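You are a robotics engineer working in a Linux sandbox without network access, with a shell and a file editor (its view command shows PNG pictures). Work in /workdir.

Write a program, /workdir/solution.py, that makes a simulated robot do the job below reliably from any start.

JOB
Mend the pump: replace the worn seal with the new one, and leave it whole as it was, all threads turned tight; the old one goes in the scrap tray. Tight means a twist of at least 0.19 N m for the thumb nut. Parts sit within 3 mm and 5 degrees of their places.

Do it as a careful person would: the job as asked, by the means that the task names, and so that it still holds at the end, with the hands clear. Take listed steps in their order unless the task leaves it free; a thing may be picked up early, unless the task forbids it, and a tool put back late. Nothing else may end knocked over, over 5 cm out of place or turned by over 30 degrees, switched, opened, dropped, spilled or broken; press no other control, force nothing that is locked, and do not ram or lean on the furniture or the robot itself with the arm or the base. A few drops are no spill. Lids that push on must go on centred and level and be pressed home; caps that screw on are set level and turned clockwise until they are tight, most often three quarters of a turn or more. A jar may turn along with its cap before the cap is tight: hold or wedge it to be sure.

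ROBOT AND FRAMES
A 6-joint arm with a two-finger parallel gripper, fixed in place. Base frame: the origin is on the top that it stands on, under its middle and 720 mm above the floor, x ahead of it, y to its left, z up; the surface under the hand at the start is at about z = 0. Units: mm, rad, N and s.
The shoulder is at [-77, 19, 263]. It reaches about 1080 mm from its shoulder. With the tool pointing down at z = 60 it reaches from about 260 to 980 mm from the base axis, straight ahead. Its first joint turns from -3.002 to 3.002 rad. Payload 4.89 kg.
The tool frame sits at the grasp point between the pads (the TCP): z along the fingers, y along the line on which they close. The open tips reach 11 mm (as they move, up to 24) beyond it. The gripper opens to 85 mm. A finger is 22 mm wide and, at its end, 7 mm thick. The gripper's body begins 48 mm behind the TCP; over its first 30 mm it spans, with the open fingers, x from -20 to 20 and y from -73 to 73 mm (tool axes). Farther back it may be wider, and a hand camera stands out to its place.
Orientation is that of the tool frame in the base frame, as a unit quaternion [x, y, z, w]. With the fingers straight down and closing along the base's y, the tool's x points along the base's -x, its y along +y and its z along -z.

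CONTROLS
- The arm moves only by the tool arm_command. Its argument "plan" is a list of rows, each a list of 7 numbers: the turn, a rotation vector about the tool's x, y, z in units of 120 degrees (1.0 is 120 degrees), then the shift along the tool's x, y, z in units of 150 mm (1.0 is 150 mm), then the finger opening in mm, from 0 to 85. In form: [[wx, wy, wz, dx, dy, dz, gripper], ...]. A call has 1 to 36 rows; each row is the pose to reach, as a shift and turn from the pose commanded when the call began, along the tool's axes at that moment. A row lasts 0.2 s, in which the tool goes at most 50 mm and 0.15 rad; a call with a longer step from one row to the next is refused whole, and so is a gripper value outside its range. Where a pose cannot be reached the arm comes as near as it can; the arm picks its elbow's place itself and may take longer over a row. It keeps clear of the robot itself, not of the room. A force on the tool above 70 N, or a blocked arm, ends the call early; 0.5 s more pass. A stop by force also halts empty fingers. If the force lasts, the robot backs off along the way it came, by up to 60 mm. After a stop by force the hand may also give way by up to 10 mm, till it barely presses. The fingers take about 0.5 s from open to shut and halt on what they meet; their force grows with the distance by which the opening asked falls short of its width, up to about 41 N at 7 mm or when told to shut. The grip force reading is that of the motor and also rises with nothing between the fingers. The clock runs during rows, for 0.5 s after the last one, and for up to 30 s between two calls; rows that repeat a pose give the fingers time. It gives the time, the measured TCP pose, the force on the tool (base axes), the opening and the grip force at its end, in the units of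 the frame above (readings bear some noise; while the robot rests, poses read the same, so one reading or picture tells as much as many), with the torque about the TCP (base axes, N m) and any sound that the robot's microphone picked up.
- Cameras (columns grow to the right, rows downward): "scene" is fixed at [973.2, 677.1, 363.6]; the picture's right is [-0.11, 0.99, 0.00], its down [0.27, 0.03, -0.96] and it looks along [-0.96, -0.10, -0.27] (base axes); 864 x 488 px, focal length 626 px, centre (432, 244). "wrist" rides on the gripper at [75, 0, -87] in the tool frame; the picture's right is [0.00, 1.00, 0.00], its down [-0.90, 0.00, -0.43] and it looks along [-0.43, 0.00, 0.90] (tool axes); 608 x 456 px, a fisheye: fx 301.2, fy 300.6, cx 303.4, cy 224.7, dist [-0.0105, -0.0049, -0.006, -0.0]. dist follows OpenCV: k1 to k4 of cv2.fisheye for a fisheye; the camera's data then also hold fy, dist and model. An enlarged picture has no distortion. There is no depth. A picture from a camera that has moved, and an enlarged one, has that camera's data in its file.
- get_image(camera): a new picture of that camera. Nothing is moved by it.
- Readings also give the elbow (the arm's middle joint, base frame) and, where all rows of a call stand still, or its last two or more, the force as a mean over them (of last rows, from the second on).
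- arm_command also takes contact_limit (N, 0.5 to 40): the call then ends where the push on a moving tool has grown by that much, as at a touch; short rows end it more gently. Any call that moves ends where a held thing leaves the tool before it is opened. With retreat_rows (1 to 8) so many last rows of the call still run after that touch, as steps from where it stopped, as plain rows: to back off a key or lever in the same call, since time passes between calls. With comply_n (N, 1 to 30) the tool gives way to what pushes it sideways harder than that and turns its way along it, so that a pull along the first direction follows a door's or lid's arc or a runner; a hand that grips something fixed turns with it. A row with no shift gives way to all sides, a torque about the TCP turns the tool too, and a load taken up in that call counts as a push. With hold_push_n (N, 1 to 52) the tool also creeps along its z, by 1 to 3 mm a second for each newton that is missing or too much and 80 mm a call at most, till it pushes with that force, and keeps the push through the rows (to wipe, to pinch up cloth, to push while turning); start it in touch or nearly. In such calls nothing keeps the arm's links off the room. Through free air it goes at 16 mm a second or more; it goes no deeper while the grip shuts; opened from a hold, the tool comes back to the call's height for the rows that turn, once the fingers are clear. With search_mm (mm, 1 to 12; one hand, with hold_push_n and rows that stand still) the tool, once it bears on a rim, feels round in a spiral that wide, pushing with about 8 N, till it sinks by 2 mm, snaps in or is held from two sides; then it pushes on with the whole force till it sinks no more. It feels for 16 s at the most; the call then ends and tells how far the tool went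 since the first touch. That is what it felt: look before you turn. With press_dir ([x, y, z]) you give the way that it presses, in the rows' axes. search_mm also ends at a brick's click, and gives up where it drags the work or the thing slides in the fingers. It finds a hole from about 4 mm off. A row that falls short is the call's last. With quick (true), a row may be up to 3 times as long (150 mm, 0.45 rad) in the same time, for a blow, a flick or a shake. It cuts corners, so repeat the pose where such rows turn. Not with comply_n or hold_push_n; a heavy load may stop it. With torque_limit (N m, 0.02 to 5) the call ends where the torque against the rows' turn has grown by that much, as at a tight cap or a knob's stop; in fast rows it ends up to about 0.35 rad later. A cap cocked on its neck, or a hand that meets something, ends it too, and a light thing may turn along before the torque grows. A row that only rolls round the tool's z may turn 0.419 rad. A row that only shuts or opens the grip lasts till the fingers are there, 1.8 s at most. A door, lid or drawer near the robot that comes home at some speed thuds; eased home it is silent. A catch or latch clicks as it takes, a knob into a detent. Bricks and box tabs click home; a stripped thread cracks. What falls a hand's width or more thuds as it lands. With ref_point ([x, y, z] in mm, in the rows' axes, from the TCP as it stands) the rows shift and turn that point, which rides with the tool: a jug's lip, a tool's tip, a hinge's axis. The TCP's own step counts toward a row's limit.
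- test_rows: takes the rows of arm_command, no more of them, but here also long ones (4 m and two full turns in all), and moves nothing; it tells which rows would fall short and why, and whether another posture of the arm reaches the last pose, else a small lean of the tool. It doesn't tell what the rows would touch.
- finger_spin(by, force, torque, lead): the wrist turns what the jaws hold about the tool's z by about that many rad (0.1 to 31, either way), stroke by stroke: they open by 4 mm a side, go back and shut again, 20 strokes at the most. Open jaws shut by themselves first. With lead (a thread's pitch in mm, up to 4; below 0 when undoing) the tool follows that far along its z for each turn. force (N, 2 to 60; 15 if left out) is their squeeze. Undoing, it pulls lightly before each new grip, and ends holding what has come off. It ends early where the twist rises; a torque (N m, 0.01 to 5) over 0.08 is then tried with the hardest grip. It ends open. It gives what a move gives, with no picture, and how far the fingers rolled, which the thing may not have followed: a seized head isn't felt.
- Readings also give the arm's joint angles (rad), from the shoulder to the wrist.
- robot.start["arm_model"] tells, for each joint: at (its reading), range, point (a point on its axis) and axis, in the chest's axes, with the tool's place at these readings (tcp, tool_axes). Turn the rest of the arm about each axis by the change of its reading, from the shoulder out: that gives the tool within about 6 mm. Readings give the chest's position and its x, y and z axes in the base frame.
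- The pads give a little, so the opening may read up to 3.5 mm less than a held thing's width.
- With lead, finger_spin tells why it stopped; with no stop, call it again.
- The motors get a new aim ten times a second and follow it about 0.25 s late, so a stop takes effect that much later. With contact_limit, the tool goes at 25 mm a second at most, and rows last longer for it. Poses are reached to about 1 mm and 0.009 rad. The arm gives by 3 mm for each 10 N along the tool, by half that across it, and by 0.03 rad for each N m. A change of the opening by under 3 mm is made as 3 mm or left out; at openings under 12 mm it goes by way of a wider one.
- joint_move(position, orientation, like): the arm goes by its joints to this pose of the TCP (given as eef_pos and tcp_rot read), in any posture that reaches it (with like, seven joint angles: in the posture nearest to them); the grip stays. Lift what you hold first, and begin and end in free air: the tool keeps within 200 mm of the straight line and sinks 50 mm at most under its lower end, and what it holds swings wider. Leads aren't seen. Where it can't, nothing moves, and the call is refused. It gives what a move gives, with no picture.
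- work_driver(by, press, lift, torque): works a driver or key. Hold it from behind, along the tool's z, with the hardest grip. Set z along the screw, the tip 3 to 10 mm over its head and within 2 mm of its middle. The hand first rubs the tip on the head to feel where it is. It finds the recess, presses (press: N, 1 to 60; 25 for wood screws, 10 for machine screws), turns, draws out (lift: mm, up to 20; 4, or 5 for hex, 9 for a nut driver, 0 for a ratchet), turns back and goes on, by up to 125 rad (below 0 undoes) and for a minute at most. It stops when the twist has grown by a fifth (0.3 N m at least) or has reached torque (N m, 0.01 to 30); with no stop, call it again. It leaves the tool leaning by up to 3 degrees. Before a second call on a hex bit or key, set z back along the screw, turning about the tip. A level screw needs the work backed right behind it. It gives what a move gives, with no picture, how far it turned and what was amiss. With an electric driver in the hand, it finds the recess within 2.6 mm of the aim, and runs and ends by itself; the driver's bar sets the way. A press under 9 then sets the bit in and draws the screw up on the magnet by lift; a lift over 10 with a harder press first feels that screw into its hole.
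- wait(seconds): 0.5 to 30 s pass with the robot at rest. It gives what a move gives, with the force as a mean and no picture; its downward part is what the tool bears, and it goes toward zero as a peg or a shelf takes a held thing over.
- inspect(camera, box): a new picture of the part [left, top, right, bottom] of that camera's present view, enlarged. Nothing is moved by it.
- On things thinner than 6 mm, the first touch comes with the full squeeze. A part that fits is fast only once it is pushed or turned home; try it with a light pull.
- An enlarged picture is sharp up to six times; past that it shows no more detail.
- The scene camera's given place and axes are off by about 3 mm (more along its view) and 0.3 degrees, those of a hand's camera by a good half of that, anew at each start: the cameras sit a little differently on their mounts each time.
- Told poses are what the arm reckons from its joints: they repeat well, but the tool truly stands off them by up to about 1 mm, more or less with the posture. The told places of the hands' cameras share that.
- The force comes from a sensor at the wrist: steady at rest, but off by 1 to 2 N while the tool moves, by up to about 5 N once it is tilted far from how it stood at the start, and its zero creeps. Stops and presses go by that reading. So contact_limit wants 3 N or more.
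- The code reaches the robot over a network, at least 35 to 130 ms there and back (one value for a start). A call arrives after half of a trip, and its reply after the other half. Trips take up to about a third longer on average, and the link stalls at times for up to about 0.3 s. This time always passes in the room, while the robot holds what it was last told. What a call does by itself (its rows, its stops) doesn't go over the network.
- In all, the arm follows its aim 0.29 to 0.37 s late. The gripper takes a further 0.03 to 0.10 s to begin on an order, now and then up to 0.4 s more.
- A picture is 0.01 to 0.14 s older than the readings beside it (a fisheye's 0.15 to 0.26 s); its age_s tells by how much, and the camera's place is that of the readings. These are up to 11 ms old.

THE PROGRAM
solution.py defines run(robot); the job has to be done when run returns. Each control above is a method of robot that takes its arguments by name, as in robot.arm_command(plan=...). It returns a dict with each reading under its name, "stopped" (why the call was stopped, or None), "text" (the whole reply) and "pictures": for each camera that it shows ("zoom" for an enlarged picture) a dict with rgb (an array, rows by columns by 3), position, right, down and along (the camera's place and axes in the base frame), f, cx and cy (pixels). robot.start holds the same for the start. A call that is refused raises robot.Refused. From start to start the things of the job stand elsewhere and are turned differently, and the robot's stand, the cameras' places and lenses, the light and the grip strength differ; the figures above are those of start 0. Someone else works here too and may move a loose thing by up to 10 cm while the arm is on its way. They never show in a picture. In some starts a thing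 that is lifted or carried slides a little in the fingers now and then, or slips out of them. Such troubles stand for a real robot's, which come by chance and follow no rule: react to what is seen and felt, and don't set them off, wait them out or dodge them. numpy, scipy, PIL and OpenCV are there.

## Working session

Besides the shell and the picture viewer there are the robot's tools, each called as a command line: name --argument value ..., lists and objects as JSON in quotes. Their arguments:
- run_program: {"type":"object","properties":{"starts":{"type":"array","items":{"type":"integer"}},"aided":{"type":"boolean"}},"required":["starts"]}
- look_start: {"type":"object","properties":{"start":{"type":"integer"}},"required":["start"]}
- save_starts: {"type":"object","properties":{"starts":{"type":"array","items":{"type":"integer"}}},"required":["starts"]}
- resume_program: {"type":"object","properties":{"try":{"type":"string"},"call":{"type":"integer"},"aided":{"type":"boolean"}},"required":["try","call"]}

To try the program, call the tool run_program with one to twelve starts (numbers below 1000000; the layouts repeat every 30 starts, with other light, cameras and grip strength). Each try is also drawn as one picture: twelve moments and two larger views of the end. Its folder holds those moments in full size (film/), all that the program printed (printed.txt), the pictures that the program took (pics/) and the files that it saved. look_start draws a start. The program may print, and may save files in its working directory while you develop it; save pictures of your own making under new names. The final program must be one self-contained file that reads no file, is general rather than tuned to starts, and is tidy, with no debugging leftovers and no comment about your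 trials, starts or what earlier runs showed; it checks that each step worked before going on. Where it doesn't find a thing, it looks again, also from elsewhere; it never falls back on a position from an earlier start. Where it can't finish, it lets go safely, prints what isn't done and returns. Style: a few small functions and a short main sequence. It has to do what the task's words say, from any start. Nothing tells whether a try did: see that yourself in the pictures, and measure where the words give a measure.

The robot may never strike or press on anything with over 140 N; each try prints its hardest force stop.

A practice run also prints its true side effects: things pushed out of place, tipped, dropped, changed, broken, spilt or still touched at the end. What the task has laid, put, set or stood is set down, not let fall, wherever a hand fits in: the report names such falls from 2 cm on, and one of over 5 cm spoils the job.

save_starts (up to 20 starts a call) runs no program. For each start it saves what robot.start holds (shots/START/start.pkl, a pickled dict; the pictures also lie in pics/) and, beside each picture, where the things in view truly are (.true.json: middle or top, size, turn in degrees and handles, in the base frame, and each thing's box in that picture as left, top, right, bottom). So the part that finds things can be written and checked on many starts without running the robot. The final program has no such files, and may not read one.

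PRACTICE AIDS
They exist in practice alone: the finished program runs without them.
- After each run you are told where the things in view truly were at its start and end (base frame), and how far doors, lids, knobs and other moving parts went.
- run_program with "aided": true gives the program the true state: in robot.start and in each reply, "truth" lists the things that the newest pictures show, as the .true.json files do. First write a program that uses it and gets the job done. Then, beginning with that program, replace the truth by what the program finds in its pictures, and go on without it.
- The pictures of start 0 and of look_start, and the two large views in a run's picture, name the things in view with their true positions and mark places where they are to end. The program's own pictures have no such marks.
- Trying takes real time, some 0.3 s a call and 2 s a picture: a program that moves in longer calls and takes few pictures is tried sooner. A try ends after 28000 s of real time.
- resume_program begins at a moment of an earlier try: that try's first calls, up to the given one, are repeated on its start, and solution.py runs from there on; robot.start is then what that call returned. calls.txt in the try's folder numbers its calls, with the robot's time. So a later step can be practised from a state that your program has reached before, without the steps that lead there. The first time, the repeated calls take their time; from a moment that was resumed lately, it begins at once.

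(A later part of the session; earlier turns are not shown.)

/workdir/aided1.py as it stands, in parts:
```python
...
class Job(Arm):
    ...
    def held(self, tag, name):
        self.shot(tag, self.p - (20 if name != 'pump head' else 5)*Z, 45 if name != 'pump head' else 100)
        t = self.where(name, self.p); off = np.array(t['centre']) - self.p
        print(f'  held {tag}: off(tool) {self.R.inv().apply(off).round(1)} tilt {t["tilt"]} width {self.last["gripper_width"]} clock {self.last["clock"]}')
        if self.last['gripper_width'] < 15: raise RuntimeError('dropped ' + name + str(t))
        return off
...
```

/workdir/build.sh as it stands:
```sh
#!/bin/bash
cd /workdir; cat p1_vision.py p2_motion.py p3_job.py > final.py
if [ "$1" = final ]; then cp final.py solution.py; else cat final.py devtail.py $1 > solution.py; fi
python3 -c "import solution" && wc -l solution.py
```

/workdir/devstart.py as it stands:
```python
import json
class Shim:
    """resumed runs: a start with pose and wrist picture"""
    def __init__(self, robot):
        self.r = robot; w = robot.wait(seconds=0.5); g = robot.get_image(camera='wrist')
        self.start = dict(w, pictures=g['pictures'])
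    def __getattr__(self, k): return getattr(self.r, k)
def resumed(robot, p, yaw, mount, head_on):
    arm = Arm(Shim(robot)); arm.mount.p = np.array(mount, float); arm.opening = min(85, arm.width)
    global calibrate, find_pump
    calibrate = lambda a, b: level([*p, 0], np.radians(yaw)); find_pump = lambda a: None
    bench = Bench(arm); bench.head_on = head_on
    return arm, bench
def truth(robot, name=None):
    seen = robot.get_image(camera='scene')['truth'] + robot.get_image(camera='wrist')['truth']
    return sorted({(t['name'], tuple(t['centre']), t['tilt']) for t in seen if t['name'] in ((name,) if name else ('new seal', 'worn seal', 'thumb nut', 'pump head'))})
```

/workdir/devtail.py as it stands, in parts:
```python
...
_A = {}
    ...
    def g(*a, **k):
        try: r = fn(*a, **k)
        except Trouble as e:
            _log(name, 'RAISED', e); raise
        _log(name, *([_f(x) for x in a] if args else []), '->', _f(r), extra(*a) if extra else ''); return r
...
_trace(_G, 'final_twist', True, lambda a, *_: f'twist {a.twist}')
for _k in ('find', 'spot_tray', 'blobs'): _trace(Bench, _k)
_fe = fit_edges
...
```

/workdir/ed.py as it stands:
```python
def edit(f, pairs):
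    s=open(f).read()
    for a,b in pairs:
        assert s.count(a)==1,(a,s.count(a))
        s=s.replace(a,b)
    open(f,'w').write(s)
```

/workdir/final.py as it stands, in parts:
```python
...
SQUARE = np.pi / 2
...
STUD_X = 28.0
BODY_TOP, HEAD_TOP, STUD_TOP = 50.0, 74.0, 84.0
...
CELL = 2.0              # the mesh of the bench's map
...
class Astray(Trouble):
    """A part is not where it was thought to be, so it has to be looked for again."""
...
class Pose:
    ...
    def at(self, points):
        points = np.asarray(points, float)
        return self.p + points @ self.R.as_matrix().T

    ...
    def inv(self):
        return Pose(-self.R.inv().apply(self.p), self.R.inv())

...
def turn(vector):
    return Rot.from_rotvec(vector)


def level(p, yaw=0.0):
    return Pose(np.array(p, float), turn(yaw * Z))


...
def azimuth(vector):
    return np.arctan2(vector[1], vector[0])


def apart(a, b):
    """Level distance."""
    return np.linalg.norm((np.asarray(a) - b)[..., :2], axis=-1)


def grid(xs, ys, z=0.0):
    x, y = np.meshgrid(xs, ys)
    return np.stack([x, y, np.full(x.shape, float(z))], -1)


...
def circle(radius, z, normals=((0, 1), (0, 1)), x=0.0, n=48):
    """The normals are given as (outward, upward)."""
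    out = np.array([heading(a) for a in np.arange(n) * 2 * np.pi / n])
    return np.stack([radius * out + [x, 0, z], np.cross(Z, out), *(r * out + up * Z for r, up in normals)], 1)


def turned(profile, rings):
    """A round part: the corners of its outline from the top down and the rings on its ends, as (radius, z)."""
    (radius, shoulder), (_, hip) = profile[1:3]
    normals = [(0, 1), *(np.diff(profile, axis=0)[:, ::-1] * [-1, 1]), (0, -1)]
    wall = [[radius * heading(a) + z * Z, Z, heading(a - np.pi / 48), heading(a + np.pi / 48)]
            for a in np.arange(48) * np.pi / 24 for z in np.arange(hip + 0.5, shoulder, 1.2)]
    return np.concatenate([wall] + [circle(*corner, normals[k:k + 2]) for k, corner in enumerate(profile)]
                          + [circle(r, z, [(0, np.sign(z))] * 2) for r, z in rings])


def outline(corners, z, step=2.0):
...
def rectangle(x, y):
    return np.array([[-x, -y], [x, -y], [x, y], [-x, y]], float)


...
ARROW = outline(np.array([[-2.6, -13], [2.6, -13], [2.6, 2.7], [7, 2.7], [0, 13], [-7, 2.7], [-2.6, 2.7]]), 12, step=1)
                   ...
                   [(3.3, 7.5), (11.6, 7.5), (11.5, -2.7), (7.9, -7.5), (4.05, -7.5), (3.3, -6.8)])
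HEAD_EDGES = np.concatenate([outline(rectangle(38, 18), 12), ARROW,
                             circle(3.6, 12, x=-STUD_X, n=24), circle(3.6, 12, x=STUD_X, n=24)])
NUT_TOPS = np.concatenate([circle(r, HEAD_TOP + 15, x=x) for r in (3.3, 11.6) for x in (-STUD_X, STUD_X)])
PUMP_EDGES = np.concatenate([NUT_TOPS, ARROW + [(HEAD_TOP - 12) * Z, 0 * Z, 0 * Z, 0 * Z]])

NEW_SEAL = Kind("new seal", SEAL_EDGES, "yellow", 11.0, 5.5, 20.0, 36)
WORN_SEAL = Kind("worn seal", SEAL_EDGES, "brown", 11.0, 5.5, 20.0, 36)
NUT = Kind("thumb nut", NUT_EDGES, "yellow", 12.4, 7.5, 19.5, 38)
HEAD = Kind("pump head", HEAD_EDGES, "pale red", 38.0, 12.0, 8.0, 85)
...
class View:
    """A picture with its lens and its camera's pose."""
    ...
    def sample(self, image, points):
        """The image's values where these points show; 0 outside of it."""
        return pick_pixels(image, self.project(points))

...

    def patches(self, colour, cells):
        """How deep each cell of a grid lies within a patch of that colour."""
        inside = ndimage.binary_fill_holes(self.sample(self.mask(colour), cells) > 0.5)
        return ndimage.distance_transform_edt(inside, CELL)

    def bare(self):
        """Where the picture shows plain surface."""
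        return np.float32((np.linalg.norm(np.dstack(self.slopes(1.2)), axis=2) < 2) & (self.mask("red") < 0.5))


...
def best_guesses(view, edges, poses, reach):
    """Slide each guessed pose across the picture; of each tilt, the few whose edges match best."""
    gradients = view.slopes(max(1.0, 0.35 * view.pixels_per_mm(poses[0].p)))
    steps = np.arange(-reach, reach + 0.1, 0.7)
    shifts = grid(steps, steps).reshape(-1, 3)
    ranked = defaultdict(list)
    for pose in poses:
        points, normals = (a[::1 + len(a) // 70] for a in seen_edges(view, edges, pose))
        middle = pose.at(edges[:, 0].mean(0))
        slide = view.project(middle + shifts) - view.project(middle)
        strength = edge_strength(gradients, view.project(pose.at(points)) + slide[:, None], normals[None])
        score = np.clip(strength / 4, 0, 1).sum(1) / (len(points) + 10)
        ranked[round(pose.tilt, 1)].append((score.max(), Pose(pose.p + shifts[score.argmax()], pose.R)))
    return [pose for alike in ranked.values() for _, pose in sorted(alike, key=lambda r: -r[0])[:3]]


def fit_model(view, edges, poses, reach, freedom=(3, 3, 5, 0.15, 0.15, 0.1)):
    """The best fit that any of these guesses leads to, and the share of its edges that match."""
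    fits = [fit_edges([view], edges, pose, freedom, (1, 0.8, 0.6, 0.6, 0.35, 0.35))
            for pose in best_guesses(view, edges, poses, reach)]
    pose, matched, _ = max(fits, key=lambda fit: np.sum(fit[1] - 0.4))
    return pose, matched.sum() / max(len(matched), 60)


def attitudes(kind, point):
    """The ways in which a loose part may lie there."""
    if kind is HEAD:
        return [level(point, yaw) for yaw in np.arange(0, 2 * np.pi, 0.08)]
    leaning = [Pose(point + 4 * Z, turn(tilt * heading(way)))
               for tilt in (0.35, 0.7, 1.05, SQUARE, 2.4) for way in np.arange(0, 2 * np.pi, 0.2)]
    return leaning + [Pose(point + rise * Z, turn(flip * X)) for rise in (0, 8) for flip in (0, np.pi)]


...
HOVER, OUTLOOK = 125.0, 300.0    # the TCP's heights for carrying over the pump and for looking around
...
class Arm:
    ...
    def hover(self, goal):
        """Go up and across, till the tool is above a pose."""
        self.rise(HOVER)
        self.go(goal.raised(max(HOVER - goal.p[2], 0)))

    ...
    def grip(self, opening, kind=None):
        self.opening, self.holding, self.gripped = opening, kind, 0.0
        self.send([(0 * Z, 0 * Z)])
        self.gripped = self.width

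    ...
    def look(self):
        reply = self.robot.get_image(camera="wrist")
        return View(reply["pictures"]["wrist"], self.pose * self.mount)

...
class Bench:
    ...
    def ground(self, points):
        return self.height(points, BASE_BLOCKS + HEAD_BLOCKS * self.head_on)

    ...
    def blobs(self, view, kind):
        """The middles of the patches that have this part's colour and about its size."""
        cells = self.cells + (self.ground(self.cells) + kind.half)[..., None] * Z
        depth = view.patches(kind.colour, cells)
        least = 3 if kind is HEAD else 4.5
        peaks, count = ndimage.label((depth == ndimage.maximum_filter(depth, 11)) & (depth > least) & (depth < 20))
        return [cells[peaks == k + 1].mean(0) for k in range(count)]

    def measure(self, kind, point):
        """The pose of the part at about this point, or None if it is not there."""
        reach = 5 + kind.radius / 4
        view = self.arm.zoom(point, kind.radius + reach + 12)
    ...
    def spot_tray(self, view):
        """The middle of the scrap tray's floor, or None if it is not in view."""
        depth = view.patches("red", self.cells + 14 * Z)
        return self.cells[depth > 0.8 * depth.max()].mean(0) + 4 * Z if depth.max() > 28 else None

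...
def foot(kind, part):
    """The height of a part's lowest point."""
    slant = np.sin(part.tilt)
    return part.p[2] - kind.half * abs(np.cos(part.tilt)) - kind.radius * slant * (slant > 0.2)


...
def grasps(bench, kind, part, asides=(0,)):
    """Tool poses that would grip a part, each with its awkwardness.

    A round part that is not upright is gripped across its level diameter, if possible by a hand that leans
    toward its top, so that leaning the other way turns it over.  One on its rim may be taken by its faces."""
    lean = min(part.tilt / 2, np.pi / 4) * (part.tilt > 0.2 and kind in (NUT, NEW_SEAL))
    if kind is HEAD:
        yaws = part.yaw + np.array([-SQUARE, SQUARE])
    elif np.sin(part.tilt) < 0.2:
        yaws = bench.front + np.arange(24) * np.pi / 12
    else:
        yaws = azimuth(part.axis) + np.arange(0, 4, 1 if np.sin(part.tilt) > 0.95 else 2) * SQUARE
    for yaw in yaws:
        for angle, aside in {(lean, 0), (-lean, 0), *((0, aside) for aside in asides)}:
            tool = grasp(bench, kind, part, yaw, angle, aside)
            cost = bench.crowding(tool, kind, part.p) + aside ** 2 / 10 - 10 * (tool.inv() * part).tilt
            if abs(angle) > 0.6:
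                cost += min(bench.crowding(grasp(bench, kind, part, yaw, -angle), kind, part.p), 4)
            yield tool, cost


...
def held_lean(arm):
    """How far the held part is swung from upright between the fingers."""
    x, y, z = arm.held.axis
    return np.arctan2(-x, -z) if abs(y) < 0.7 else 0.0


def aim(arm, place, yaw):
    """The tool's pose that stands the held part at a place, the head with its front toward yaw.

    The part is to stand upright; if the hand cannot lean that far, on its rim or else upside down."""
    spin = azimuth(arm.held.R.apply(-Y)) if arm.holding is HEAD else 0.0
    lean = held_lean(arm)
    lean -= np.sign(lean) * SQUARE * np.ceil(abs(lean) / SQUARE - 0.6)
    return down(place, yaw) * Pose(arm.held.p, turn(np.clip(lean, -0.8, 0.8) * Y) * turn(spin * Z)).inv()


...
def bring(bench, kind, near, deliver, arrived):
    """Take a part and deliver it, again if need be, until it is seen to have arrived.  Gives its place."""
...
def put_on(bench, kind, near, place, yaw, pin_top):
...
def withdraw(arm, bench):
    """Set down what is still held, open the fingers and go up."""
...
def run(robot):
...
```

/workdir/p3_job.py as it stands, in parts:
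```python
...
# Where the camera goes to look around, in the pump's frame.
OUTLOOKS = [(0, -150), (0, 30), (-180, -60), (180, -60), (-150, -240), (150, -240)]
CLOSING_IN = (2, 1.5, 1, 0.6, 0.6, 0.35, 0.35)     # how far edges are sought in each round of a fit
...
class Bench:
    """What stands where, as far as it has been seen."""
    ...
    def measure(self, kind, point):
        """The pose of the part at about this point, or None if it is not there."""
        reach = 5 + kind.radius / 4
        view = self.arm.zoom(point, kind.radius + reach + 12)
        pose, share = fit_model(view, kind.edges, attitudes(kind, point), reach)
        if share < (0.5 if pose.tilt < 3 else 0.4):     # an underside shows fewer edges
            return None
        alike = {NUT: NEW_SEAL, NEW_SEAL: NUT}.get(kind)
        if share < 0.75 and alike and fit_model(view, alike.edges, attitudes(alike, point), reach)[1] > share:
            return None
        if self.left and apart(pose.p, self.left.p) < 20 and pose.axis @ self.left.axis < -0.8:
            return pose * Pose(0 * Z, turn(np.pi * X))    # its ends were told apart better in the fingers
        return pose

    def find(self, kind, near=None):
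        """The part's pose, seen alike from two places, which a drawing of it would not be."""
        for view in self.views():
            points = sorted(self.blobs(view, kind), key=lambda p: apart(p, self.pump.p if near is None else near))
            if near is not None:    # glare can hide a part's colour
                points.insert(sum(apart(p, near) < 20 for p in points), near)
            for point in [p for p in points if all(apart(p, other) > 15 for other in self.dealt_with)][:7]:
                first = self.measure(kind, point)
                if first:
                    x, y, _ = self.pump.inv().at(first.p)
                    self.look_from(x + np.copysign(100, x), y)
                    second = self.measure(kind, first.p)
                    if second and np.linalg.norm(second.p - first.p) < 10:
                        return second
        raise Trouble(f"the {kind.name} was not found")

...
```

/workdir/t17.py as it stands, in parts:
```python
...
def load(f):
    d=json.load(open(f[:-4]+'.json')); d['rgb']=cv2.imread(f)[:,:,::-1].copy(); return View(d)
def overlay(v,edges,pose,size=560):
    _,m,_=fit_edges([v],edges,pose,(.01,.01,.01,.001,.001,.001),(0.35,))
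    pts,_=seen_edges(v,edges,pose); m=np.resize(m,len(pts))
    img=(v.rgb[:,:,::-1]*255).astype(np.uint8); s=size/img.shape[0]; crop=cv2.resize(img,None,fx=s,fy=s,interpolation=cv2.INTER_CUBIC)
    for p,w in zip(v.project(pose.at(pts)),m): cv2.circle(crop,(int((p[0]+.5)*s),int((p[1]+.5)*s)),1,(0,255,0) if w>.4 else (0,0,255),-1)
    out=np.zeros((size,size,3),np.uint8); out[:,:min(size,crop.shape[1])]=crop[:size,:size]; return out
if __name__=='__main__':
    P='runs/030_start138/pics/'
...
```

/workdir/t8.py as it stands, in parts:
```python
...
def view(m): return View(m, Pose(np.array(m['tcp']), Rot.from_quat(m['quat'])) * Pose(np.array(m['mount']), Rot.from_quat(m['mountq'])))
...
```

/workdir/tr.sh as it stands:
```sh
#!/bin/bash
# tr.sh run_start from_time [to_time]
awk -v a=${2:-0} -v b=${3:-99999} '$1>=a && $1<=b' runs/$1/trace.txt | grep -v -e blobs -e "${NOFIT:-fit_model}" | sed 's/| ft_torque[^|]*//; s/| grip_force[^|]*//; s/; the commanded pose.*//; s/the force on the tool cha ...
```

```bash
cd /workdir && cat > e.py <<'E'
from ed import edit
edit('p1_vision.py', [
('''HEAD_EDGES = np.concatenate([outline(rectangle(38, 18), 12), ARROW,
                             circle(3.6, 12, x=-STUD_X, n=24), circle(3.6, 12, x=STUD_X, n=24)])
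NUT_TOPS = np.concatenate([circle(r, HEAD_TOP + 15, x=x) for r in (3.3, 11.6) for x in (-STUD_X, STUD_X)])
''', '''HEAD_SIDE = [outline(rectangle(38, 12), 18, step=4), circle(7.5, 26, n=12)]
HEAD_FACES = [[outline(rectangle(38, 18), 12), over_studs(3.6, 12, n=24), ARROW], HEAD_SIDE,
              [outline(rectangle(38, 18), 12), over_studs(4.95, 12, n=24), circle(13, 12)], HEAD_SIDE]
HEAD_EDGES = np.concatenate([np.concatenate(face) @ turn(quarters * SQUARE * X).as_matrix()
                             for quarters, face in enumerate(HEAD_FACES)])
NUT_TOPS = np.concatenate([over_studs(radius, HEAD_TOP + 15) for radius in (3.3, 11.6)])
'''),
('''def turned(profile, rings):''', '''def over_studs(radius, z, n=48):
    return np.concatenate([circle(radius, z, x=x, n=n) for x in (-STUD_X, STUD_X)])


def turned(profile, rings):'''),
('''    def patches(self, colour, cells):
        """How deep each cell of a grid lies within a patch of that colour."""
        inside = ndimage.binary_fill_holes(self.sample(self.mask(colour), cells) > 0.5)
        return ndimage.distance_transform_edt(inside, CELL)
''', '''    def patches(self, mask, cells):
        """How deep each cell of a grid lies within a patch of the mask."""
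        return ndimage.distance_transform_edt(ndimage.binary_fill_holes(self.sample(mask, cells) > 0.5), CELL)
'''),
("middle = pose.at(edges[:, 0].mean(0))", "middle = pose.at(points.mean(0))"),
('''        return [level(point, yaw) for yaw in np.arange(0, 2 * np.pi, 0.08)]
''', '''        return [level(point, yaw) * Pose(rise * Z, turn(roll * X)) for yaw in np.arange(0, 2 * np.pi, 0.08)
                for roll, rise in ((0, 0), (SQUARE, 14), (np.pi, 0))]
'''),
])
edit('p3_job.py', [
('''        """The middles of the patches that have this part's colour and about its size."""
        cells = self.cells + (self.ground(self.cells) + kind.half)[..., None] * Z
        depth = view.patches(kind.colour, cells)
        least = 3 if kind is HEAD else 4.5
        peaks, count = ndimage.label((depth == ndimage.maximum_filter(depth, 11)) & (depth > least) & (depth < 20))
        return [cells[peaks == k + 1].mean(0) for k in range(count)]
''', '''        """The middles of the patches that have this part's colour and about its size.

        The head's only colour is its arrow, which may lie face down, so anything of its size counts too."""
        cells = self.cells + (self.ground(self.cells) + kind.half)[..., None] * Z
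        colour = view.mask(kind.colour)
        for mask, least, most in [(colour, 3, 20), (1 - view.bare(), 15, 28)] if kind is HEAD else [(colour, 4.5, 20)]:
            depth = view.patches(mask, cells)
            peaks, count = ndimage.label((depth == ndimage.maximum_filter(depth, 11)) & (depth > least) & (depth < most))
            yield from (cells[peaks == k + 1].mean(0) for k in range(count))
'''),
('view.patches("red", self.cells + 14 * Z)', 'view.patches(view.mask("red"), self.cells + 14 * Z)'),
('''    slant = np.sin(part.tilt)
    return part.p[2] - kind.half * abs(np.cos(part.tilt)) - kind.radius * slant * (slant > 0.2)
''', '''    return part.at(kind.edges[:, 0])[:, 2].min()
'''),
("(part.tilt > 0.2 and kind in (NUT, NEW_SEAL))", "(part.tilt > {HEAD: 0.6, WORN_SEAL: np.pi}.get(kind, 0.2))"),
('''    spin = azimuth(arm.held.R.apply(-Y)) if arm.holding is HEAD else 0.0
    lean = held_lean(arm)
''', '''    lean = held_lean(arm)
    spin = azimuth(arm.held.R.apply(-Y)) if arm.holding is HEAD and abs(lean) < 0.5 else 0.0
'''),
])
edit('devtail.py', [("('find', 'spot_tray', 'blobs')", "('find', 'spot_tray')")])
E
python3 e.py; ./build.sh final; cat > t18.py <<'E'
from t17 import *
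import time, glob, importlib.util
spec=importlib.util.spec_from_file_location('old','good028/final.py'); old=importlib.util.module_from_spec(spec); sys.modules['old']=old; spec.loader.exec_module(old)
class B(Bench):
    def __init__(s,p,y):
        s.pump=level([*p,0],np.radians(y)); s.head_on=False; s.cells=s.pump.at(grid(np.arange(-420, 420, CELL), np.arange(-420, 170, CELL)))
b=B((198.3,579.6),44.9); out=[]
for f in sorted(glob.glob('runs/029_start138/pics/*wrist.png'))[-7:]:
    print(f[-14:],[p[:2].round().astype(int).tolist() for p in b.blobs(load(f),HEAD)])
for n in (357,360,367,371,375):
    v=load(f'runs/030_start138/pics/{n}_zoom.png'); t=time.time()
    pose,share=fit_model(v,HEAD.edges,attitudes(HEAD,np.array([436,398,12.])),14.5)
    print(n,pose.p.round(1),np.degrees([pose.yaw,pose.tilt]).round(),round(share,2),round(time.time()-t,1)); out.append(overlay(v,HEAD.edges,pose,450))
cv2.imwrite('v/a.png',np.hstack(out[1:]))
E
python3 t18.py
```

```text
999 solution.py
/300_wrist.png [[225, 363], [216, 375], [333, 441], [287, 488]]
/303_wrist.png [[223, 365], [214, 376], [53, 130], [333, 441], [219, 377], [228, 389], [287, 488], [-160, 344]]
/309_wrist.png [[228, 369], [219, 380], [334, 441], [328, 438], [219, 377], [285, 485]]
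/324_wrist.png [[387, 512], [334, 441], [330, 441], [406, 518], [385, 517], [287, 488]]
/327_wrist.png [[387, 514], [52, 132], [333, 441], [381, 518], [287, 488], [-151, 336]]
/333_wrist.png [[382, 511], [115, 129], [111, 129], [333, 441], [385, 517], [289, 490], [-27, 242], [-50, 270], [-75, 290], [-101, 324], [-136, 345]]
/350_wrist.png [[327, 447], [287, 488]]
357 [428.8 402.1  11.1] [  7. 179.] 0.98 2.3
360 [428.8 402.1  11.5] [  7. 179.] 0.91 2.2
367 [429.1 402.6  11.8] [  7. 180.] 0.92 2.1
371 [432.1 402.5  11.1] [  7. 180.] 0.95 2.3
375 [429.4 402.9  11.2] [  7. 180.] 0.98 2.3
```

View /workdir/v/a.png

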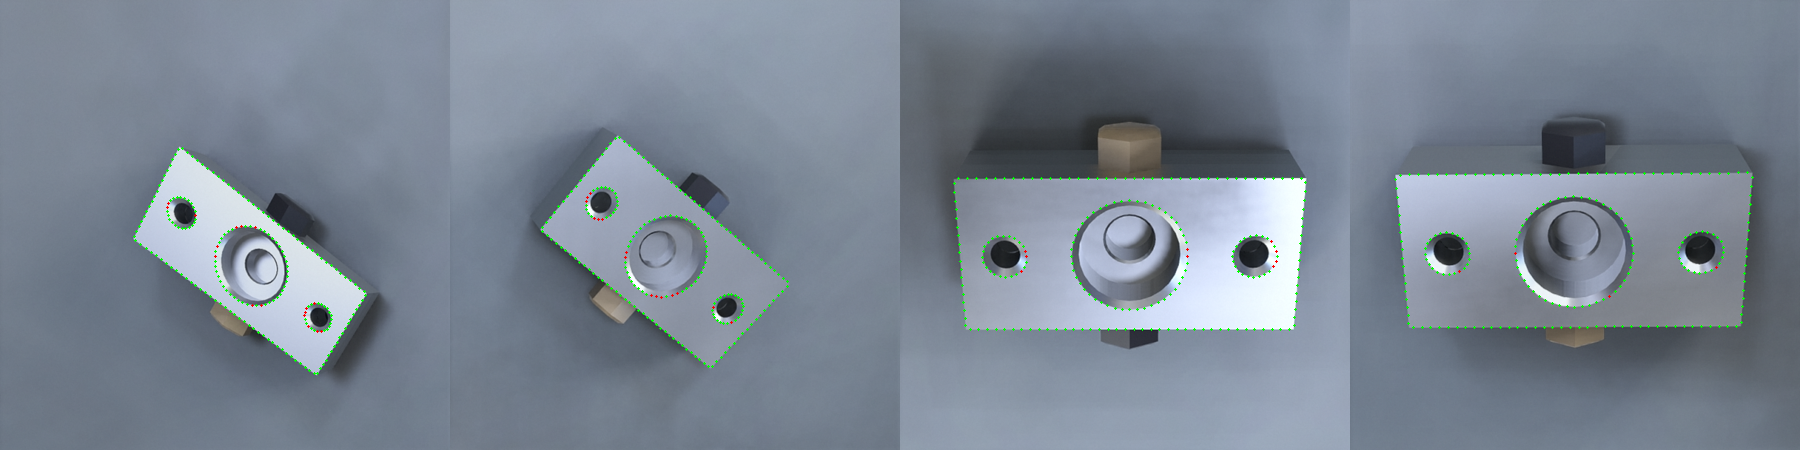

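```bash
cd /workdir && cat > t19.py <<'E'
from t17 import *
import time, glob, re, importlib.util
from multiprocessing import Pool
spec=importlib.util.spec_from_file_location('old','good028/final.py'); old=importlib.util.module_from_spec(spec); sys.modules['old']=old; spec.loader.exec_module(old)
class B(Bench):
    def __init__(s,p,y):
        s.pump=level([*p,0],np.radians(y)); s.head_on=False; s.cells=s.pump.at(grid(np.arange(-420, 420, CELL), np.arange(-420, 170, CELL)))
num=lambda s: np.array(s.split(),float)
def one(run):
    T=open(run+'/trace.txt').read(); m=re.search(r'calibrate -> <\[(.*?)\] y(\S+)',T); b=B(num(m[1])[:2],float(m[2]))
    m=re.search(r'(\S+) c\d+ bring  pump head .*?-> \[(.*?)\]',T); t0=float(m[1]); head=num(m[2])
    t1=float(re.search(r'(\S+) c\d+ bring  new seal',T)[1])
    calls=[l.split() for l in open(run+'/calls.txt') if 'get_image' in l or 'inspect' in l]
    pics=sorted(glob.glob(run+'/pics/*.png'))[2:]; s=run[-8:]+' '; fits=''
    for c,f in zip(calls,pics):
        t=float(c[1])
        if 'wrist' in f and t0-8<t<t1+6:
            v=load(f)
            if v.camera.p[2]<300: continue
            cells=b.cells+12*Z; d=v.patches(1-v.bare(),cells); near=apart(cells,head)<25
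            k=np.argmax(d*near); s+=f'{d.flat[k]:.0f}/{apart(cells.reshape(-1,3)[k],head):.0f} '
        if 'zoom' in f and t0-6<t<=t0+.2:
            v=load(f); g=head+[4,-3,0]; g[2]=12
            p,q=fit_model(v,HEAD.edges,attitudes(HEAD,g),14.5)
            ov=old.View(v.lens); p0,q0=old.fit_model(ov,old.HEAD.edges,old.attitudes(old.HEAD,g),14.5)
            fits+=f' | {q0:.2f}->{q:.2f} d{np.linalg.norm(p.p-p0.p):.1f} t{np.degrees(p.tilt):.0f}'
    return s+fits
if __name__=='__main__':
    runs=[r for r in sorted(glob.glob('runs/02[68]_start*')) if r!='runs/026_start116']
    with Pool(6) as P: print('\n'.join(P.map(one,runs)))
E
OMP_NUM_THREADS=1 python3 t19.py; python3 - <<'E'
from t17 import *
v=load('runs/029_start138/pics/350_wrist.png'); cv2.imwrite('v/a.png',np.hstack([(v.rgb[:,:,::-1]*255).astype(np.uint8),cv2.cvtColor((v.bare()*255).astype(np.uint8),cv2.COLOR_GRAY2BGR)]))
E
```

```text
start106 31/4 30/2 30/3 32/4 30/7 30/3 28/3 0/405 32/5 30/2  | 0.79->0.79 d0.0 t0 | 0.87->0.87 d0.0 t1
start107 28/0 28/0 28/2 28/8 28/0 28/2 28/10 32/13 28/8 28/8  | 0.88->0.88 d0.0 t1 | 0.91->0.91 d0.0 t1
start108 26/20 26/13 26/13 26/16 26/18 27/18 26/13 30/15 26/16 26/13  | 0.76->0.76 d0.0 t0 | 0.93->0.93 d0.0 t1
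start110 29/5 29/4 29/4 28/4 29/5 29/4 29/4 27/7 30/4 28/5  | 0.92->0.92 d0.0 t1 | 0.90->0.90 d0.0 t1
start112 28/4 28/6 28/4 28/4 28/16 27/8 28/4 0/580 29/8 28/4  | 0.92->0.92 d0.0 t1 | 0.88->0.88 d0.0 t1
start114 26/13 27/16 26/15 26/16 26/13 26/17 22/12 28/5 26/13 26/17  | 0.82->0.82 d0.0 t1 | 0.90->0.90 d0.0 t1
start115 30/2 29/2 28/2 28/2 28/2 28/1 29/1 30/13 29/2 30/2  | 0.91->0.91 d0.0 t0 | 0.94->0.94 d0.0 t1
start119 28/2 29/2 29/2 28/1 28/2 29/2 29/2 34/11 28/2 28/2  | 0.91->0.91 d0.0 t1 | 0.86->0.86 d0.0 t1
start125 26/4 26/3 26/4 26/3 27/3 26/1 26/3 28/10 26/4 26/3  | 0.87->0.87 d0.0 t1 | 0.86->0.86 d0.0 t1
start127 28/6 28/5 28/6 28/5 28/5 28/6 28/7 32/19 28/11 28/5  | 0.92->0.92 d0.0 t1 | 0.93->0.93 d0.0 t1
start130 30/5 30/2 30/2 30/3 31/5 30/2 29/4 0/420 30/4 30/2  | 0.92->0.92 d0.0 t1 | 0.90->0.90 d0.0 t1
start116 26/9 26/15 25/13 26/13 27/3 24/2 25/13 30/16 28/3 25/11  | 0.87->0.87 d0.0 t0 | 0.87->0.87 d0.0 t1
start131 28/4 29/2 29/2 28/9 28/9 28/9 28/9 28/2 28/9 28/15  | 0.90->0.90 d0.0 t1 | 0.90->0.90 d0.0 t1
start132 29/4 28/2 25/3 25/3 28/2 26/11 28/2 16/21 27/2 25/1  | 0.86->0.86 d0.0 t1 | 0.89->0.89 d0.0 t1
start133 28/6 28/7 27/4 28/6 27/4 28/6 30/6 24/5 30/6 28/8  | 0.85->0.85 d0.0 t1 | 0.89->0.89 d0.0 t1
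start134 28/9 28/5 28/5 28/5 28/3 28/5 28/11 29/11 28/5 28/5  | 0.89->0.89 d0.0 t1 | 0.96->0.96 d0.0 t0
start135 30/5 30/2 30/4 30/4 30/2 30/2 30/4 29/4 30/2 30/2  | 0.88->0.88 d0.0 t1 | 0.93->0.93 d0.0 t1
start136 30/4 30/2 30/8 30/8 30/8 30/2 29/2 33/12 29/2 30/2  | 0.85->0.85 d0.0 t1 | 0.89->0.89 d0.0 t0
start137 29/6 29/5 29/5 29/5 29/5 27/6 29/6 30/13 29/6 29/6  | 0.94->0.94 d0.0 t0 | 0.90->0.90 d0.0 t1
start138 25/4 25/2 26/12 28/3 24/1 26/12 27/3 27/2 26/14 26/14  | 0.86->0.86 d0.0 t0 | 0.90->0.90 d0.0 t1
start139 28/5 25/3 25/1 25/2 25/2 25/2 28/6 14/24 28/5 26/2  | 0.91->0.91 d0.0 t1 | 0.93->0.93 d0.0 t0
start140 28/7 27/7 29/7 29/7 28/14 28/4 29/6 29/5 29/7 29/8  | 0.93->0.93 d0.0 t1 | 0.93->0.93 d0.0 t1
start141 29/7 28/3 28/4 28/3 29/3 28/3 28/4 28/7 28/3 28/18 28/3 28/9 28/4 28/4  | 0.90->0.90 d0.0 t1 | 0.88->0.88 d0.0 t1
```

View /workdir/v/a.png

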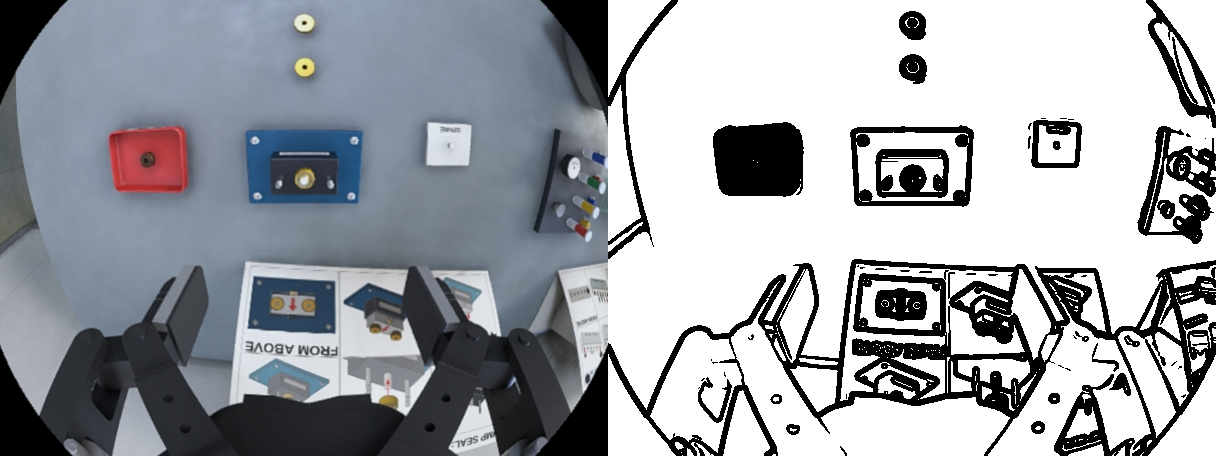

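```bash
cd /workdir && cat > e.py <<'E'
from ed import edit
edit('p3_job.py', [
("(1 - view.bare(), 15, 28)", "(1 - view.bare(), 19, 36)"),
("""            peaks, count = ndimage.label((depth == ndimage.maximum_filter(depth, 11)) & (depth > least) & (depth < most))
""", """            deepest = ndimage.maximum_filter(depth, 11)
            peaks, count = ndimage.label((depth > 0.8 * deepest) & (depth > least) & (deepest < most))
"""),
("""(0.5 if pose.tilt < 3 else 0.4):     # an underside shows fewer edges""", """(0.4 if kind is NUT and pose.tilt > 3 else 0.5):    # a nut's underside has faint edges"""),
])
E
python3 e.py; ./build.sh final; cat > t20.py <<'E'
from t19 import *
def one(run):
    T=open(run+'/trace.txt').read(); m=re.search(r'calibrate -> <\[(.*?)\] y(\S+)',T); b=B(num(m[1])[:2],float(m[2]))
    m=re.search(r'(\S+) c\d+ bring  pump head .*?-> \[(.*?)\]',T); t0=float(m[1]); head=num(m[2])
    t1=float(re.search(r'(\S+) c\d+ bring  new seal',T)[1])
    nuts=[num(x) for x in re.findall(r'bring  thumb nut .*?-> \[(.*?)\]',T)[:2]]
    calls=[l.split() for l in open(run+'/calls.txt') if 'get_image' in l or 'inspect' in l]
    pics=sorted(glob.glob(run+'/pics/*.png'))[2:]; s=run[-8:]+' '; k=0
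    for c,f in zip(calls,pics):
        if 'wrist' in f and t0-8<float(c[1])<t1+6:
            v=load(f); k+=1
            if v.camera.p[2]<300 or k%3!=1: continue
            mk=v.mask; P=list(b.blobs(v,NUT)); O=old.Bench.blobs(b,old.View(v.lens),old.NUT)
            e=lambda Q:max(min([apart(p,n) for p in Q]+[99]) for n in nuts)
            v.mask=lambda c: mk(c)*(c!='pale red'); H=list(b.blobs(v,HEAD))
            s+=f'| H{len(H)}:{min([apart(p,head) for p in H]+[99]):.0f} N{len(O)}>{len(P)}:{e(O):.0f}>{e(P):.0f} '
    return s
if __name__=='__main__':
    runs=[r for r in sorted(glob.glob('runs/02[68]_start*')) if r!='runs/026_start116']
    with Pool(6) as P: print('\n'.join(P.map(one,runs)))
E
OMP_NUM_THREADS=1 python3 t20.py
```

```text
1000 solution.py
start106 | H2:5 N3>3:2>3 | H3:4 N3>3:1>1 | H2:4 N3>3:2>2 | H2:4 N3>3:1>1 
start107 | H3:2 N3>3:2>1 | H2:4 N3>3:2>2 | H2:1 N3>3:2>2 | H2:4 N3>3:1>2 
start108 | H3:17 N3>3:2>2 | H2:16 N3>3:3>2 | H4:17 N3>3:3>2 | H2:16 N3>3:3>2 
start110 | H2:5 N3>3:3>2 | H2:4 N3>3:2>2 | H8:4 N2>2:3>2 | H3:3 N3>3:2>2 
start112 | H3:5 N3>3:2>2 | H3:4 N3>3:3>2 | H3:3 N3>3:3>2 | H3:5 N3>3:2>2 
start114 | H6:16 N3>3:3>3 | H5:16 N3>3:3>3 | H5:17 N3>3:2>3 | H7:17 N3>3:3>3 
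start115 | H2:1 N3>3:2>1 | H2:2 N3>3:2>1 | H2:1 N3>3:2>2 | H2:3 N3>3:2>2 
start119 | H2:2 N3>3:2>2 | H3:2 N3>3:1>1 | H2:4 N3>3:2>2 | H2:2 N3>3:1>1 
start125 | H3:3 N3>3:4>3 | H2:6 N3>3:3>3 | H3:4 N3>3:3>3 | H2:3 N3>3:3>3 
start127 | H6:6 N3>3:2>2 | H5:6 N3>3:2>2 | H8:6 N3>3:2>2 | H3:6 N3>3:2>2 
start130 | H2:4 N3>3:2>3 | H3:3 N3>3:2>2 | H3:4 N3>3:2>2 | H2:4 N3>3:2>2 
start116 | H3:2 N3>3:2>1 | H3:2 N3>3:2>2 | H2:2 N3>3:2>2 | H2:3 N3>3:2>1 
start131 | H2:4 N5>5:3>2 | H3:4 N5>5:2>2 | H3:4 N7>5:2>1 | H3:4 N5>5:2>2 
start132 | H3:5 N4>3:2>2 | H4:3 N3>3:4>3 | H3:4 N3>3:3>3 | H3:4 N3>3:4>3 
start133 | H2:6 N3>3:3>3 | H2:8 N3>3:3>3 | H2:8 N3>3:3>3 | H2:7 N3>3:3>3 
start134 | H7:6 N6>5:3>3 | H5:5 N6>5:2>3 | H3:5 N6>5:3>3 | H3:6 N5>5:2>3 
start135 | H4:3 N2>2:66>66 | H2:5 N4>4:3>3 | H3:4 N3>3:6>6 | H3:4 N3>3:7>7 
start136 | H2:4 N3>3:1>2 | H2:6 N3>3:1>2 | H2:4 N3>3:2>2 | H2:3 N3>3:3>3 
start137 | H5:6 N3>3:5>5 | H5:7 N3>3:5>5 | H5:6 N3>3:5>5 | H5:6 N3>3:5>5 
start138 | H3:3 N3>3:3>3 | H2:5 N3>3:3>3 | H2:3 N3>3:3>3 | H2:3 N3>3:3>3 
start139 | H2:5 N3>3:4>3 | H2:1 N3>3:2>2 | H2:2 N4>3:3>3 | H2:6 N3>3:4>3 
start140 | H3:6 N3>3:3>3 | H3:5 N3>3:3>3 | H3:5 N3>3:4>2 | H3:6 N3>3:3>3 
start141 | H2:6 N3>3:2>2 | H3:4 N3>3:2>2 | H2:5 N3>3:3>1 | H3:4 N3>3:2>2 | H2:9 N3>3:3>3 
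```

```bash
cd /workdir && cat > d10.py <<'E'
def run(robot):
    arm, bench = resumed(robot, (198.3, 579.6), 44.9, (75.4, -1.4, -88.7), False)
    try:
        put_on(bench, HEAD, bench.pump.at([39, -46, 12]), bench.pump.at(62 * Z), bench.front, STUD_TOP)
    finally:
        withdraw(arm, bench)
E
./build.sh "devstart.py d10.py"
```

```text
1078 solution.py
```

resume_program --try "029_start138" --call 306

```text
start 138: the program crashed; ended at 567 s after 60 calls; force stops 0; side effects: none; picture: runs/031_start138/film.png
truly, at the start (base frame, mm): new seal middle [382.0, 533.0, 6.0], turned 6.0 degrees; pump head middle [198.0, 580.0, 62.0], turned 45.0 degrees; thumb nut middle [178.0, 560.0, 82.0], turned 45.0 degrees; thumb nut middle [218.0, 600.0, 82.0], turned 45.0 degrees; scrap top [368.0, 721.0, 4.0], turned 42.0 degrees; leaflet middle [-64.0, 681.0, 133.0], turned 41.0 degrees; seal rest middle [85.0, 410.0, 7.0], turned 49.0 degrees; bleed screw middle [-144.0, 295.0, 23.0], turned 45.0 degrees; vacuum gauge middle [-87.0, 238.0, 27.0], turned 45.0 degrees; yellow cartridge middle [-175.0, 239.0, 46.0], turned 45.0 degrees; red cartridge middle [-208.0, 272.0, 46.0], turned 45.0 degrees; green cartridge middle [-143.0, 206.0, 46.0], turned 45.0 degrees
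truly, at the end (base frame, mm): new seal middle [198.0, 580.0, 56.0], turned -9.0 degrees; pump head middle [431.0, 403.0, 12.0], turned 7.0 degrees; thumb nut middle [290.0, 488.0, 8.0], turned 39.0 degrees; thumb nut middle [331.0, 447.0, 8.0], turned 34.0 degrees; worn seal middle [368.0, 722.0, 10.0], turned 90.0 degrees; scrap top [368.0, 721.0, 4.0], turned 42.0 degrees; scrap tray middle [368.0, 721.0, 11.0], turned 42.0 degrees
Traceback (most recent call last):
  File "solution.py", line 1076, in run
    put_on(bench, HEAD, bench.pump.at([39, -46, 12]), bench.pump.at(62 * Z), bench.front, STUD_TOP)
    ~~~~~~^^^^^^^^^^^^^^^^^^^^^^^^^^^^^^^^^^^^^^^^^^^^^^^^^^^^^^^^^^^^^^^^^^^^^^^^^^^^^^^^^^^^^^^^^
  File "solution.py", line 931, in put_on
    bring(bench, kind, near, deliver,
    ~~~~~^^^^^^^^^^^^^^^^^^^^^^^^^^^^
  File "solution.py", line 1018, in g
    try: r = fn(*a, **k)
             ~~^^^^^^^^^
  File "solution.py", line 903, in bring
    part = bench.find(kind, near)
  File "solution.py", line 1018, in g
    try: r = fn(*a, **k)
             ~~^^^^^^^^^
  File "solution.py", line 592, in find
    raise Trouble(f"the {kind.name} was not found")
<run_path>.Trouble: the pump head was not found
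```

```bash
cd /workdir && NOFIT=xxx ./tr.sh 031_start138 0 700 | cut -c1-150 | head -70
```

```text
474.9 c2 fit_model -> (<[251.2 569.2  25.2] y44.7 t88.0> 0.58) 
480.6 c4 fit_model -> (<[237.6 565.8  46. ] y-135.1 t92.9> 0.53) 
484.5 c5 fit_model -> (<[ 98.6 400.1  27.5] y49.0 t91.2> 0.20) 
489.8 c7 fit_model -> (<[257.3 562.7  26.1] y-135.1 t89.5> 0.31) 
495.5 c9 fit_model -> (<[244.1 572.3  32. ] y45.0 t92.3> 0.32) 
499.0 c10 fit_model -> (<[ 93.5 396.6  26.2] y48.8 t91.7> 0.38) 
505.6 c12 fit_model -> (<[257.  584.9  25.8] y45.5 t88.5> 0.27) 
509.2 c13 fit_model -> (<[100.7 412.   10.9] y-131.3 t1.6> 0.23) 
515.6 c15 fit_model -> (<[248.1 569.2  11.3] y-135.7 t178.4> 0.35) 
519.2 c16 fit_model -> (<[220.3 584.2  35.9] y-79.2 t92.3> 0.25) 
522.7 c17 fit_model -> (<[231.2 544.1  20.9] y44.6 t176.1> 0.34) 
526.3 c18 fit_model -> (<[233.6 546.8  20.8] y-133.9 t175.7> 0.33) 
529.8 c19 fit_model -> (<[216.  612.3  34.6] y100.8 t85.0> 0.37) 
533.4 c20 fit_model -> (<[198.3 666.6  36.5] y97.8 t92.1> 0.34) 
536.9 c21 fit_model -> (<[144.8 530.7  36.4] y134.7 t93.1> 0.25) 
542.9 c23 fit_model -> (<[255.6 577.1  12. ] y45.3 t178.8> 0.36) 
546.4 c24 fit_model -> (<[221.5 546.3  35.6] y-3.8 t90.6> 0.18) 
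549.6 c25 fit_model -> (<[213.8 605.3  36.2] y135.0 t88.7> 0.21) 
553.0 c26 fit_model -> (<[189.8 552.8  35.3] y170.2 t90.9> 0.24) 
556.5 c27 fit_model -> (<[159.6 558.1  35.5] y170.2 t90.5> 0.35) 
560.0 c28 fit_model -> (<[ 96.8 574.3  25.8] y-7.0 t91.2> 0.34) 
563.5 c29 fit_model -> (<[ 93.8 569.6  25.9] y170.1 t90.3> 0.32) 
563.5 c29 find RAISED the pump head was not found
563.5 c29 bring RAISED the pump head was not found
```

```bash
cd /workdir && cat > e.py <<'E'
from ed import edit
edit('p3_job.py', [
("""        if share < (0.4 if kind is NUT and pose.tilt > 3 else 0.5):    # a nut's underside has faint edges
""", """        # A nut's underside has faint edges, and the head's plain sides are easily mistaken.
        if share < (0.4 if kind is NUT and pose.tilt > 3 else 0.7 if kind is HEAD and pose.tilt > 1 else 0.5):
"""),
("""for other in self.dealt_with)][:7]:""", """for other in self.dealt_with)]:"""),
("(-150, -240), (150, -240)]", "(-150, -260), (150, -260), (0, -360)]"),
("OUTLOOKS = [(0, -150), (0, 30),", "OUTLOOKS = [(0, -150), (0, 30),"),
])
E
python3 e.py; ./build.sh "devstart.py d10.py"
```

```text
1079 solution.py
```

resume_program --try "029_start138" --call 306

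```text
start 138: the program ran to its end; ended at 699 s after 139 calls; force stops 0; side effects: none; picture: runs/032_start138/film.png
truly, at the start (base frame, mm): new seal middle [382.0, 533.0, 6.0], turned 6.0 degrees; pump head middle [198.0, 580.0, 62.0], turned 45.0 degrees; thumb nut middle [178.0, 560.0, 82.0], turned 45.0 degrees; thumb nut middle [218.0, 600.0, 82.0], turned 45.0 degrees; scrap top [368.0, 721.0, 4.0], turned 42.0 degrees; leaflet middle [-64.0, 681.0, 133.0], turned 41.0 degrees; seal rest middle [85.0, 410.0, 7.0], turned 49.0 degrees; bleed screw middle [-144.0, 295.0, 23.0], turned 45.0 degrees; vacuum gauge middle [-87.0, 238.0, 27.0], turned 45.0 degrees; yellow cartridge middle [-175.0, 239.0, 46.0], turned 45.0 degrees; red cartridge middle [-208.0, 272.0, 46.0], turned 45.0 degrees; green cartridge middle [-143.0, 206.0, 46.0], turned 45.0 degrees
truly, at the end (base frame, mm): pump head middle [198.0, 579.0, 62.0], turned 45.0 degrees; thumb nut middle [290.0, 488.0, 8.0], turned 39.0 degrees; thumb nut middle [331.0, 447.0, 8.0], turned 34.0 degrees; worn seal middle [368.0, 722.0, 10.0], turned 90.0 degrees; scrap top [368.0, 721.0, 4.0], turned 42.0 degrees; leaflet middle [-64.0, 681.0, 133.0], turned 41.0 degrees; seal rest middle [85.0, 410.0, 7.0], turned 49.0 degrees; bleed screw middle [-144.0, 295.0, 23.0], turned 45.0 degrees; scrap tray middle [368.0, 721.0, 11.0], turned 42.0 degrees; vacuum gauge middle [-87.0, 238.0, 27.0], turned 45.0 degrees
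Trying again: the pump head sits askew in the fingers.
Trying again: the pump head sits askew in the fingers.
```

```bash
cd /workdir && NOFIT='0\.[0-4][0-9])' ./tr.sh 032_start138 0 900 | cut -c1-150 | head -70
```

```text
474.8 c2 fit_model -> (<[251.2 569.2  25.2] y44.7 t88.0> 0.58) 
574.4 c32 fit_model -> (<[430.6 401.9  12.4] y7.2 t179.7> 0.91) 
580.5 c34 fit_model -> (<[430.7 402.8  13.1] y7.2 t179.7> 0.96) 
580.5 c34 find  pump head [258.4 574.5  12. ] -> <[430.7 402.8  13.1] y7.2 t179.7> 
580.5 c34 choose_grasp  pump head <[430.7 402.8  12.1] y7.2 t179.7> -> <[430.2 406.2  19. ] y-82.8 t135.0> 
594.0 c39 grip_on  pump head <[430.7 402.8  12.1] y7.2 t179.7> -> None 
596.8 c41 fit_model -> (<[-2.5 -0.4  8.1] y-89.7 t44.7> 0.89) 
596.8 c41 look_in_hand -> None lean 135.3 w 75.9
596.8 c41 seat RAISED the pump head sits askew in the fingers
596.8 c41 in place? <[430.8 394.5  15.9] y-82.6 t134.7> 25.7 [  38.9 -289.5   12. ]
607.3 c45    ! eef_pos: [372.5, 528.5, 30.0] | ft_force: [-0.1, 0.1, -3.2] | w: 75.9 | stopped in row 8: touch
609.8 c47 set_down  [367.9 534.    0. ] -> None 
613.0 c49 fit_model -> (<[364.9 534.6  27.1] y-135.0 t88.1> 0.90) 
618.5 c51 fit_model -> (<[367.3 535.   30.3] y45.0 t88.8> 0.76) 
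618.5 c51 find  pump head [368.6 532.3  12. ] -> <[367.3 535.   30.3] y45.0 t91.2> 
618.5 c51 choose_grasp  pump head <[367.3 535.   26.3] y45.0 t91.2> -> <[364.9 537.5  29.7] y-45.0 t135.0> 
630.5 c56 grip_on  pump head <[367.3 535.   26.3] y45.0 t91.2> -> None 
633.2 c58 fit_model -> (<[ 1.3 -0.3  5.6] y-90.8 t133.2> 0.86) 
633.2 c58 look_in_hand -> None lean 46.8 w 75.9
633.2 c58 seat RAISED the pump head sits askew in the fingers
633.2 c58 in place? <[370.8 531.9  16.9] y-45.3 t134.2> 13.0 [  88.8 -152.4   12. ]
644.1 c62    ! eef_pos: [249.3, 403.8, 17.8] | ft_force: [-0.2, 0.2, -3.9] | w: 75.9 | stopped in row 15: touch
646.6 c64 set_down  [247.5 405.6   0. ] -> None 
649.9 c66 fit_model -> (<[246.3 407.4  13.6] y44.6 t0.7> 0.88) 
655.4 c68 fit_model -> (<[245.9 406.4  13.4] y44.5 t0.9> 0.93) 
655.4 c68 find  pump head [245.1 407.5  12. ] -> <[245.9 406.4  13.4] y44.5 t0.9> 
655.4 c68 choose_grasp  pump head <[245.9 406.4  13.4] y44.5 t0.9> -> <[245.9 406.4  21.4] y-45.5 t180.0> 
667.5 c73 grip_on  pump head <[245.9 406.4  13.4] y44.5 t0.9> -> None 
670.4 c75 fit_model -> (<[ 0.5 -0.3  9.3] y-89.9 t179.2> 0.77) 
670.4 c75 look_in_hand -> None lean -0.7 w 75.9
676.6 c78 fit_model -> (<[ 0.5 -0.3  9.3] y-89.9 t179.3> 0.79) 
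676.6 c78 look_in_hand -> None lean -0.7 w 75.9
684.2 c81    ! eef_pos: [197.7, 579.7, 71.6] | ft_force: [0.5, 0.2, -2.2] | w: 75.9 | stopped in row 20: touch
684.2 c81 seat  [198.3 579.6  62. ] -0.79 84.00 -> None err [ 0.1 -0.1  0.3]
689.5 c85 fit_model -> (<[197.9 579.9  62.8] y44.6 t0.3> 0.87) 
695.2 c87 fit_model -> (<[197.  579.4  63. ] y44.6 t0.8> 0.89) 
695.2 c87 find  pump head [198.2 580.   62. ] -> <[197.  579.4  63. ] y44.6 t0.8> 
695.2 c87 bring  pump head [258.4 574.5  12. ]   -> [197.  579.4  63. ] 
```

```bash
cd /workdir; cat > d9.py <<'E'
P, YAW, MOUNT, SEED, KIND = (198.3, 579.6), 44.9, (75.4, -1.4, -88.7), 2, HEAD
def run(robot):
    arm, bench = resumed(robot, P, YAW, MOUNT, False)
    rng = np.random.default_rng(SEED); near = None; done = []
    def drop():
        if arm.held.tilt < np.pi - 0.15 or abs(arm.held.p[0]) > 6: raise Astray('askew')
        goal = bench.pump.at([rng.uniform(-60, 60), rng.uniform(-65, -5), HOVER - KIND.grip])
        arm.hover(aim(arm, goal, bench.front + rng.uniform(-.3, .3)))
        arm.grip(KIND.opening); robot.wait(seconds=1); done.append(1)
        print(_A['clock'], 'DROP', bench.pump.inv().at(goal)[:2], '->', [(bench.pump.inv().at(c), t) for n, c, t in truth(robot, KIND.name)])
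    try:
        for k in range(12):
            n = len(done)
            near = bring(bench, KIND, near if k == 0 else arm.pose.p * [1, 1, 0] + 12 * Z, drop, lambda part: len(done) > n) if k == 0 else bring(bench, KIND, near, drop, lambda part: len(done) > n)
    except Trouble as e:
        print(_A['clock'], 'TROUBLE', e)
    withdraw(arm, bench)
E
./build.sh "devstart.py d9.py"
```

```text
1090 solution.py
```

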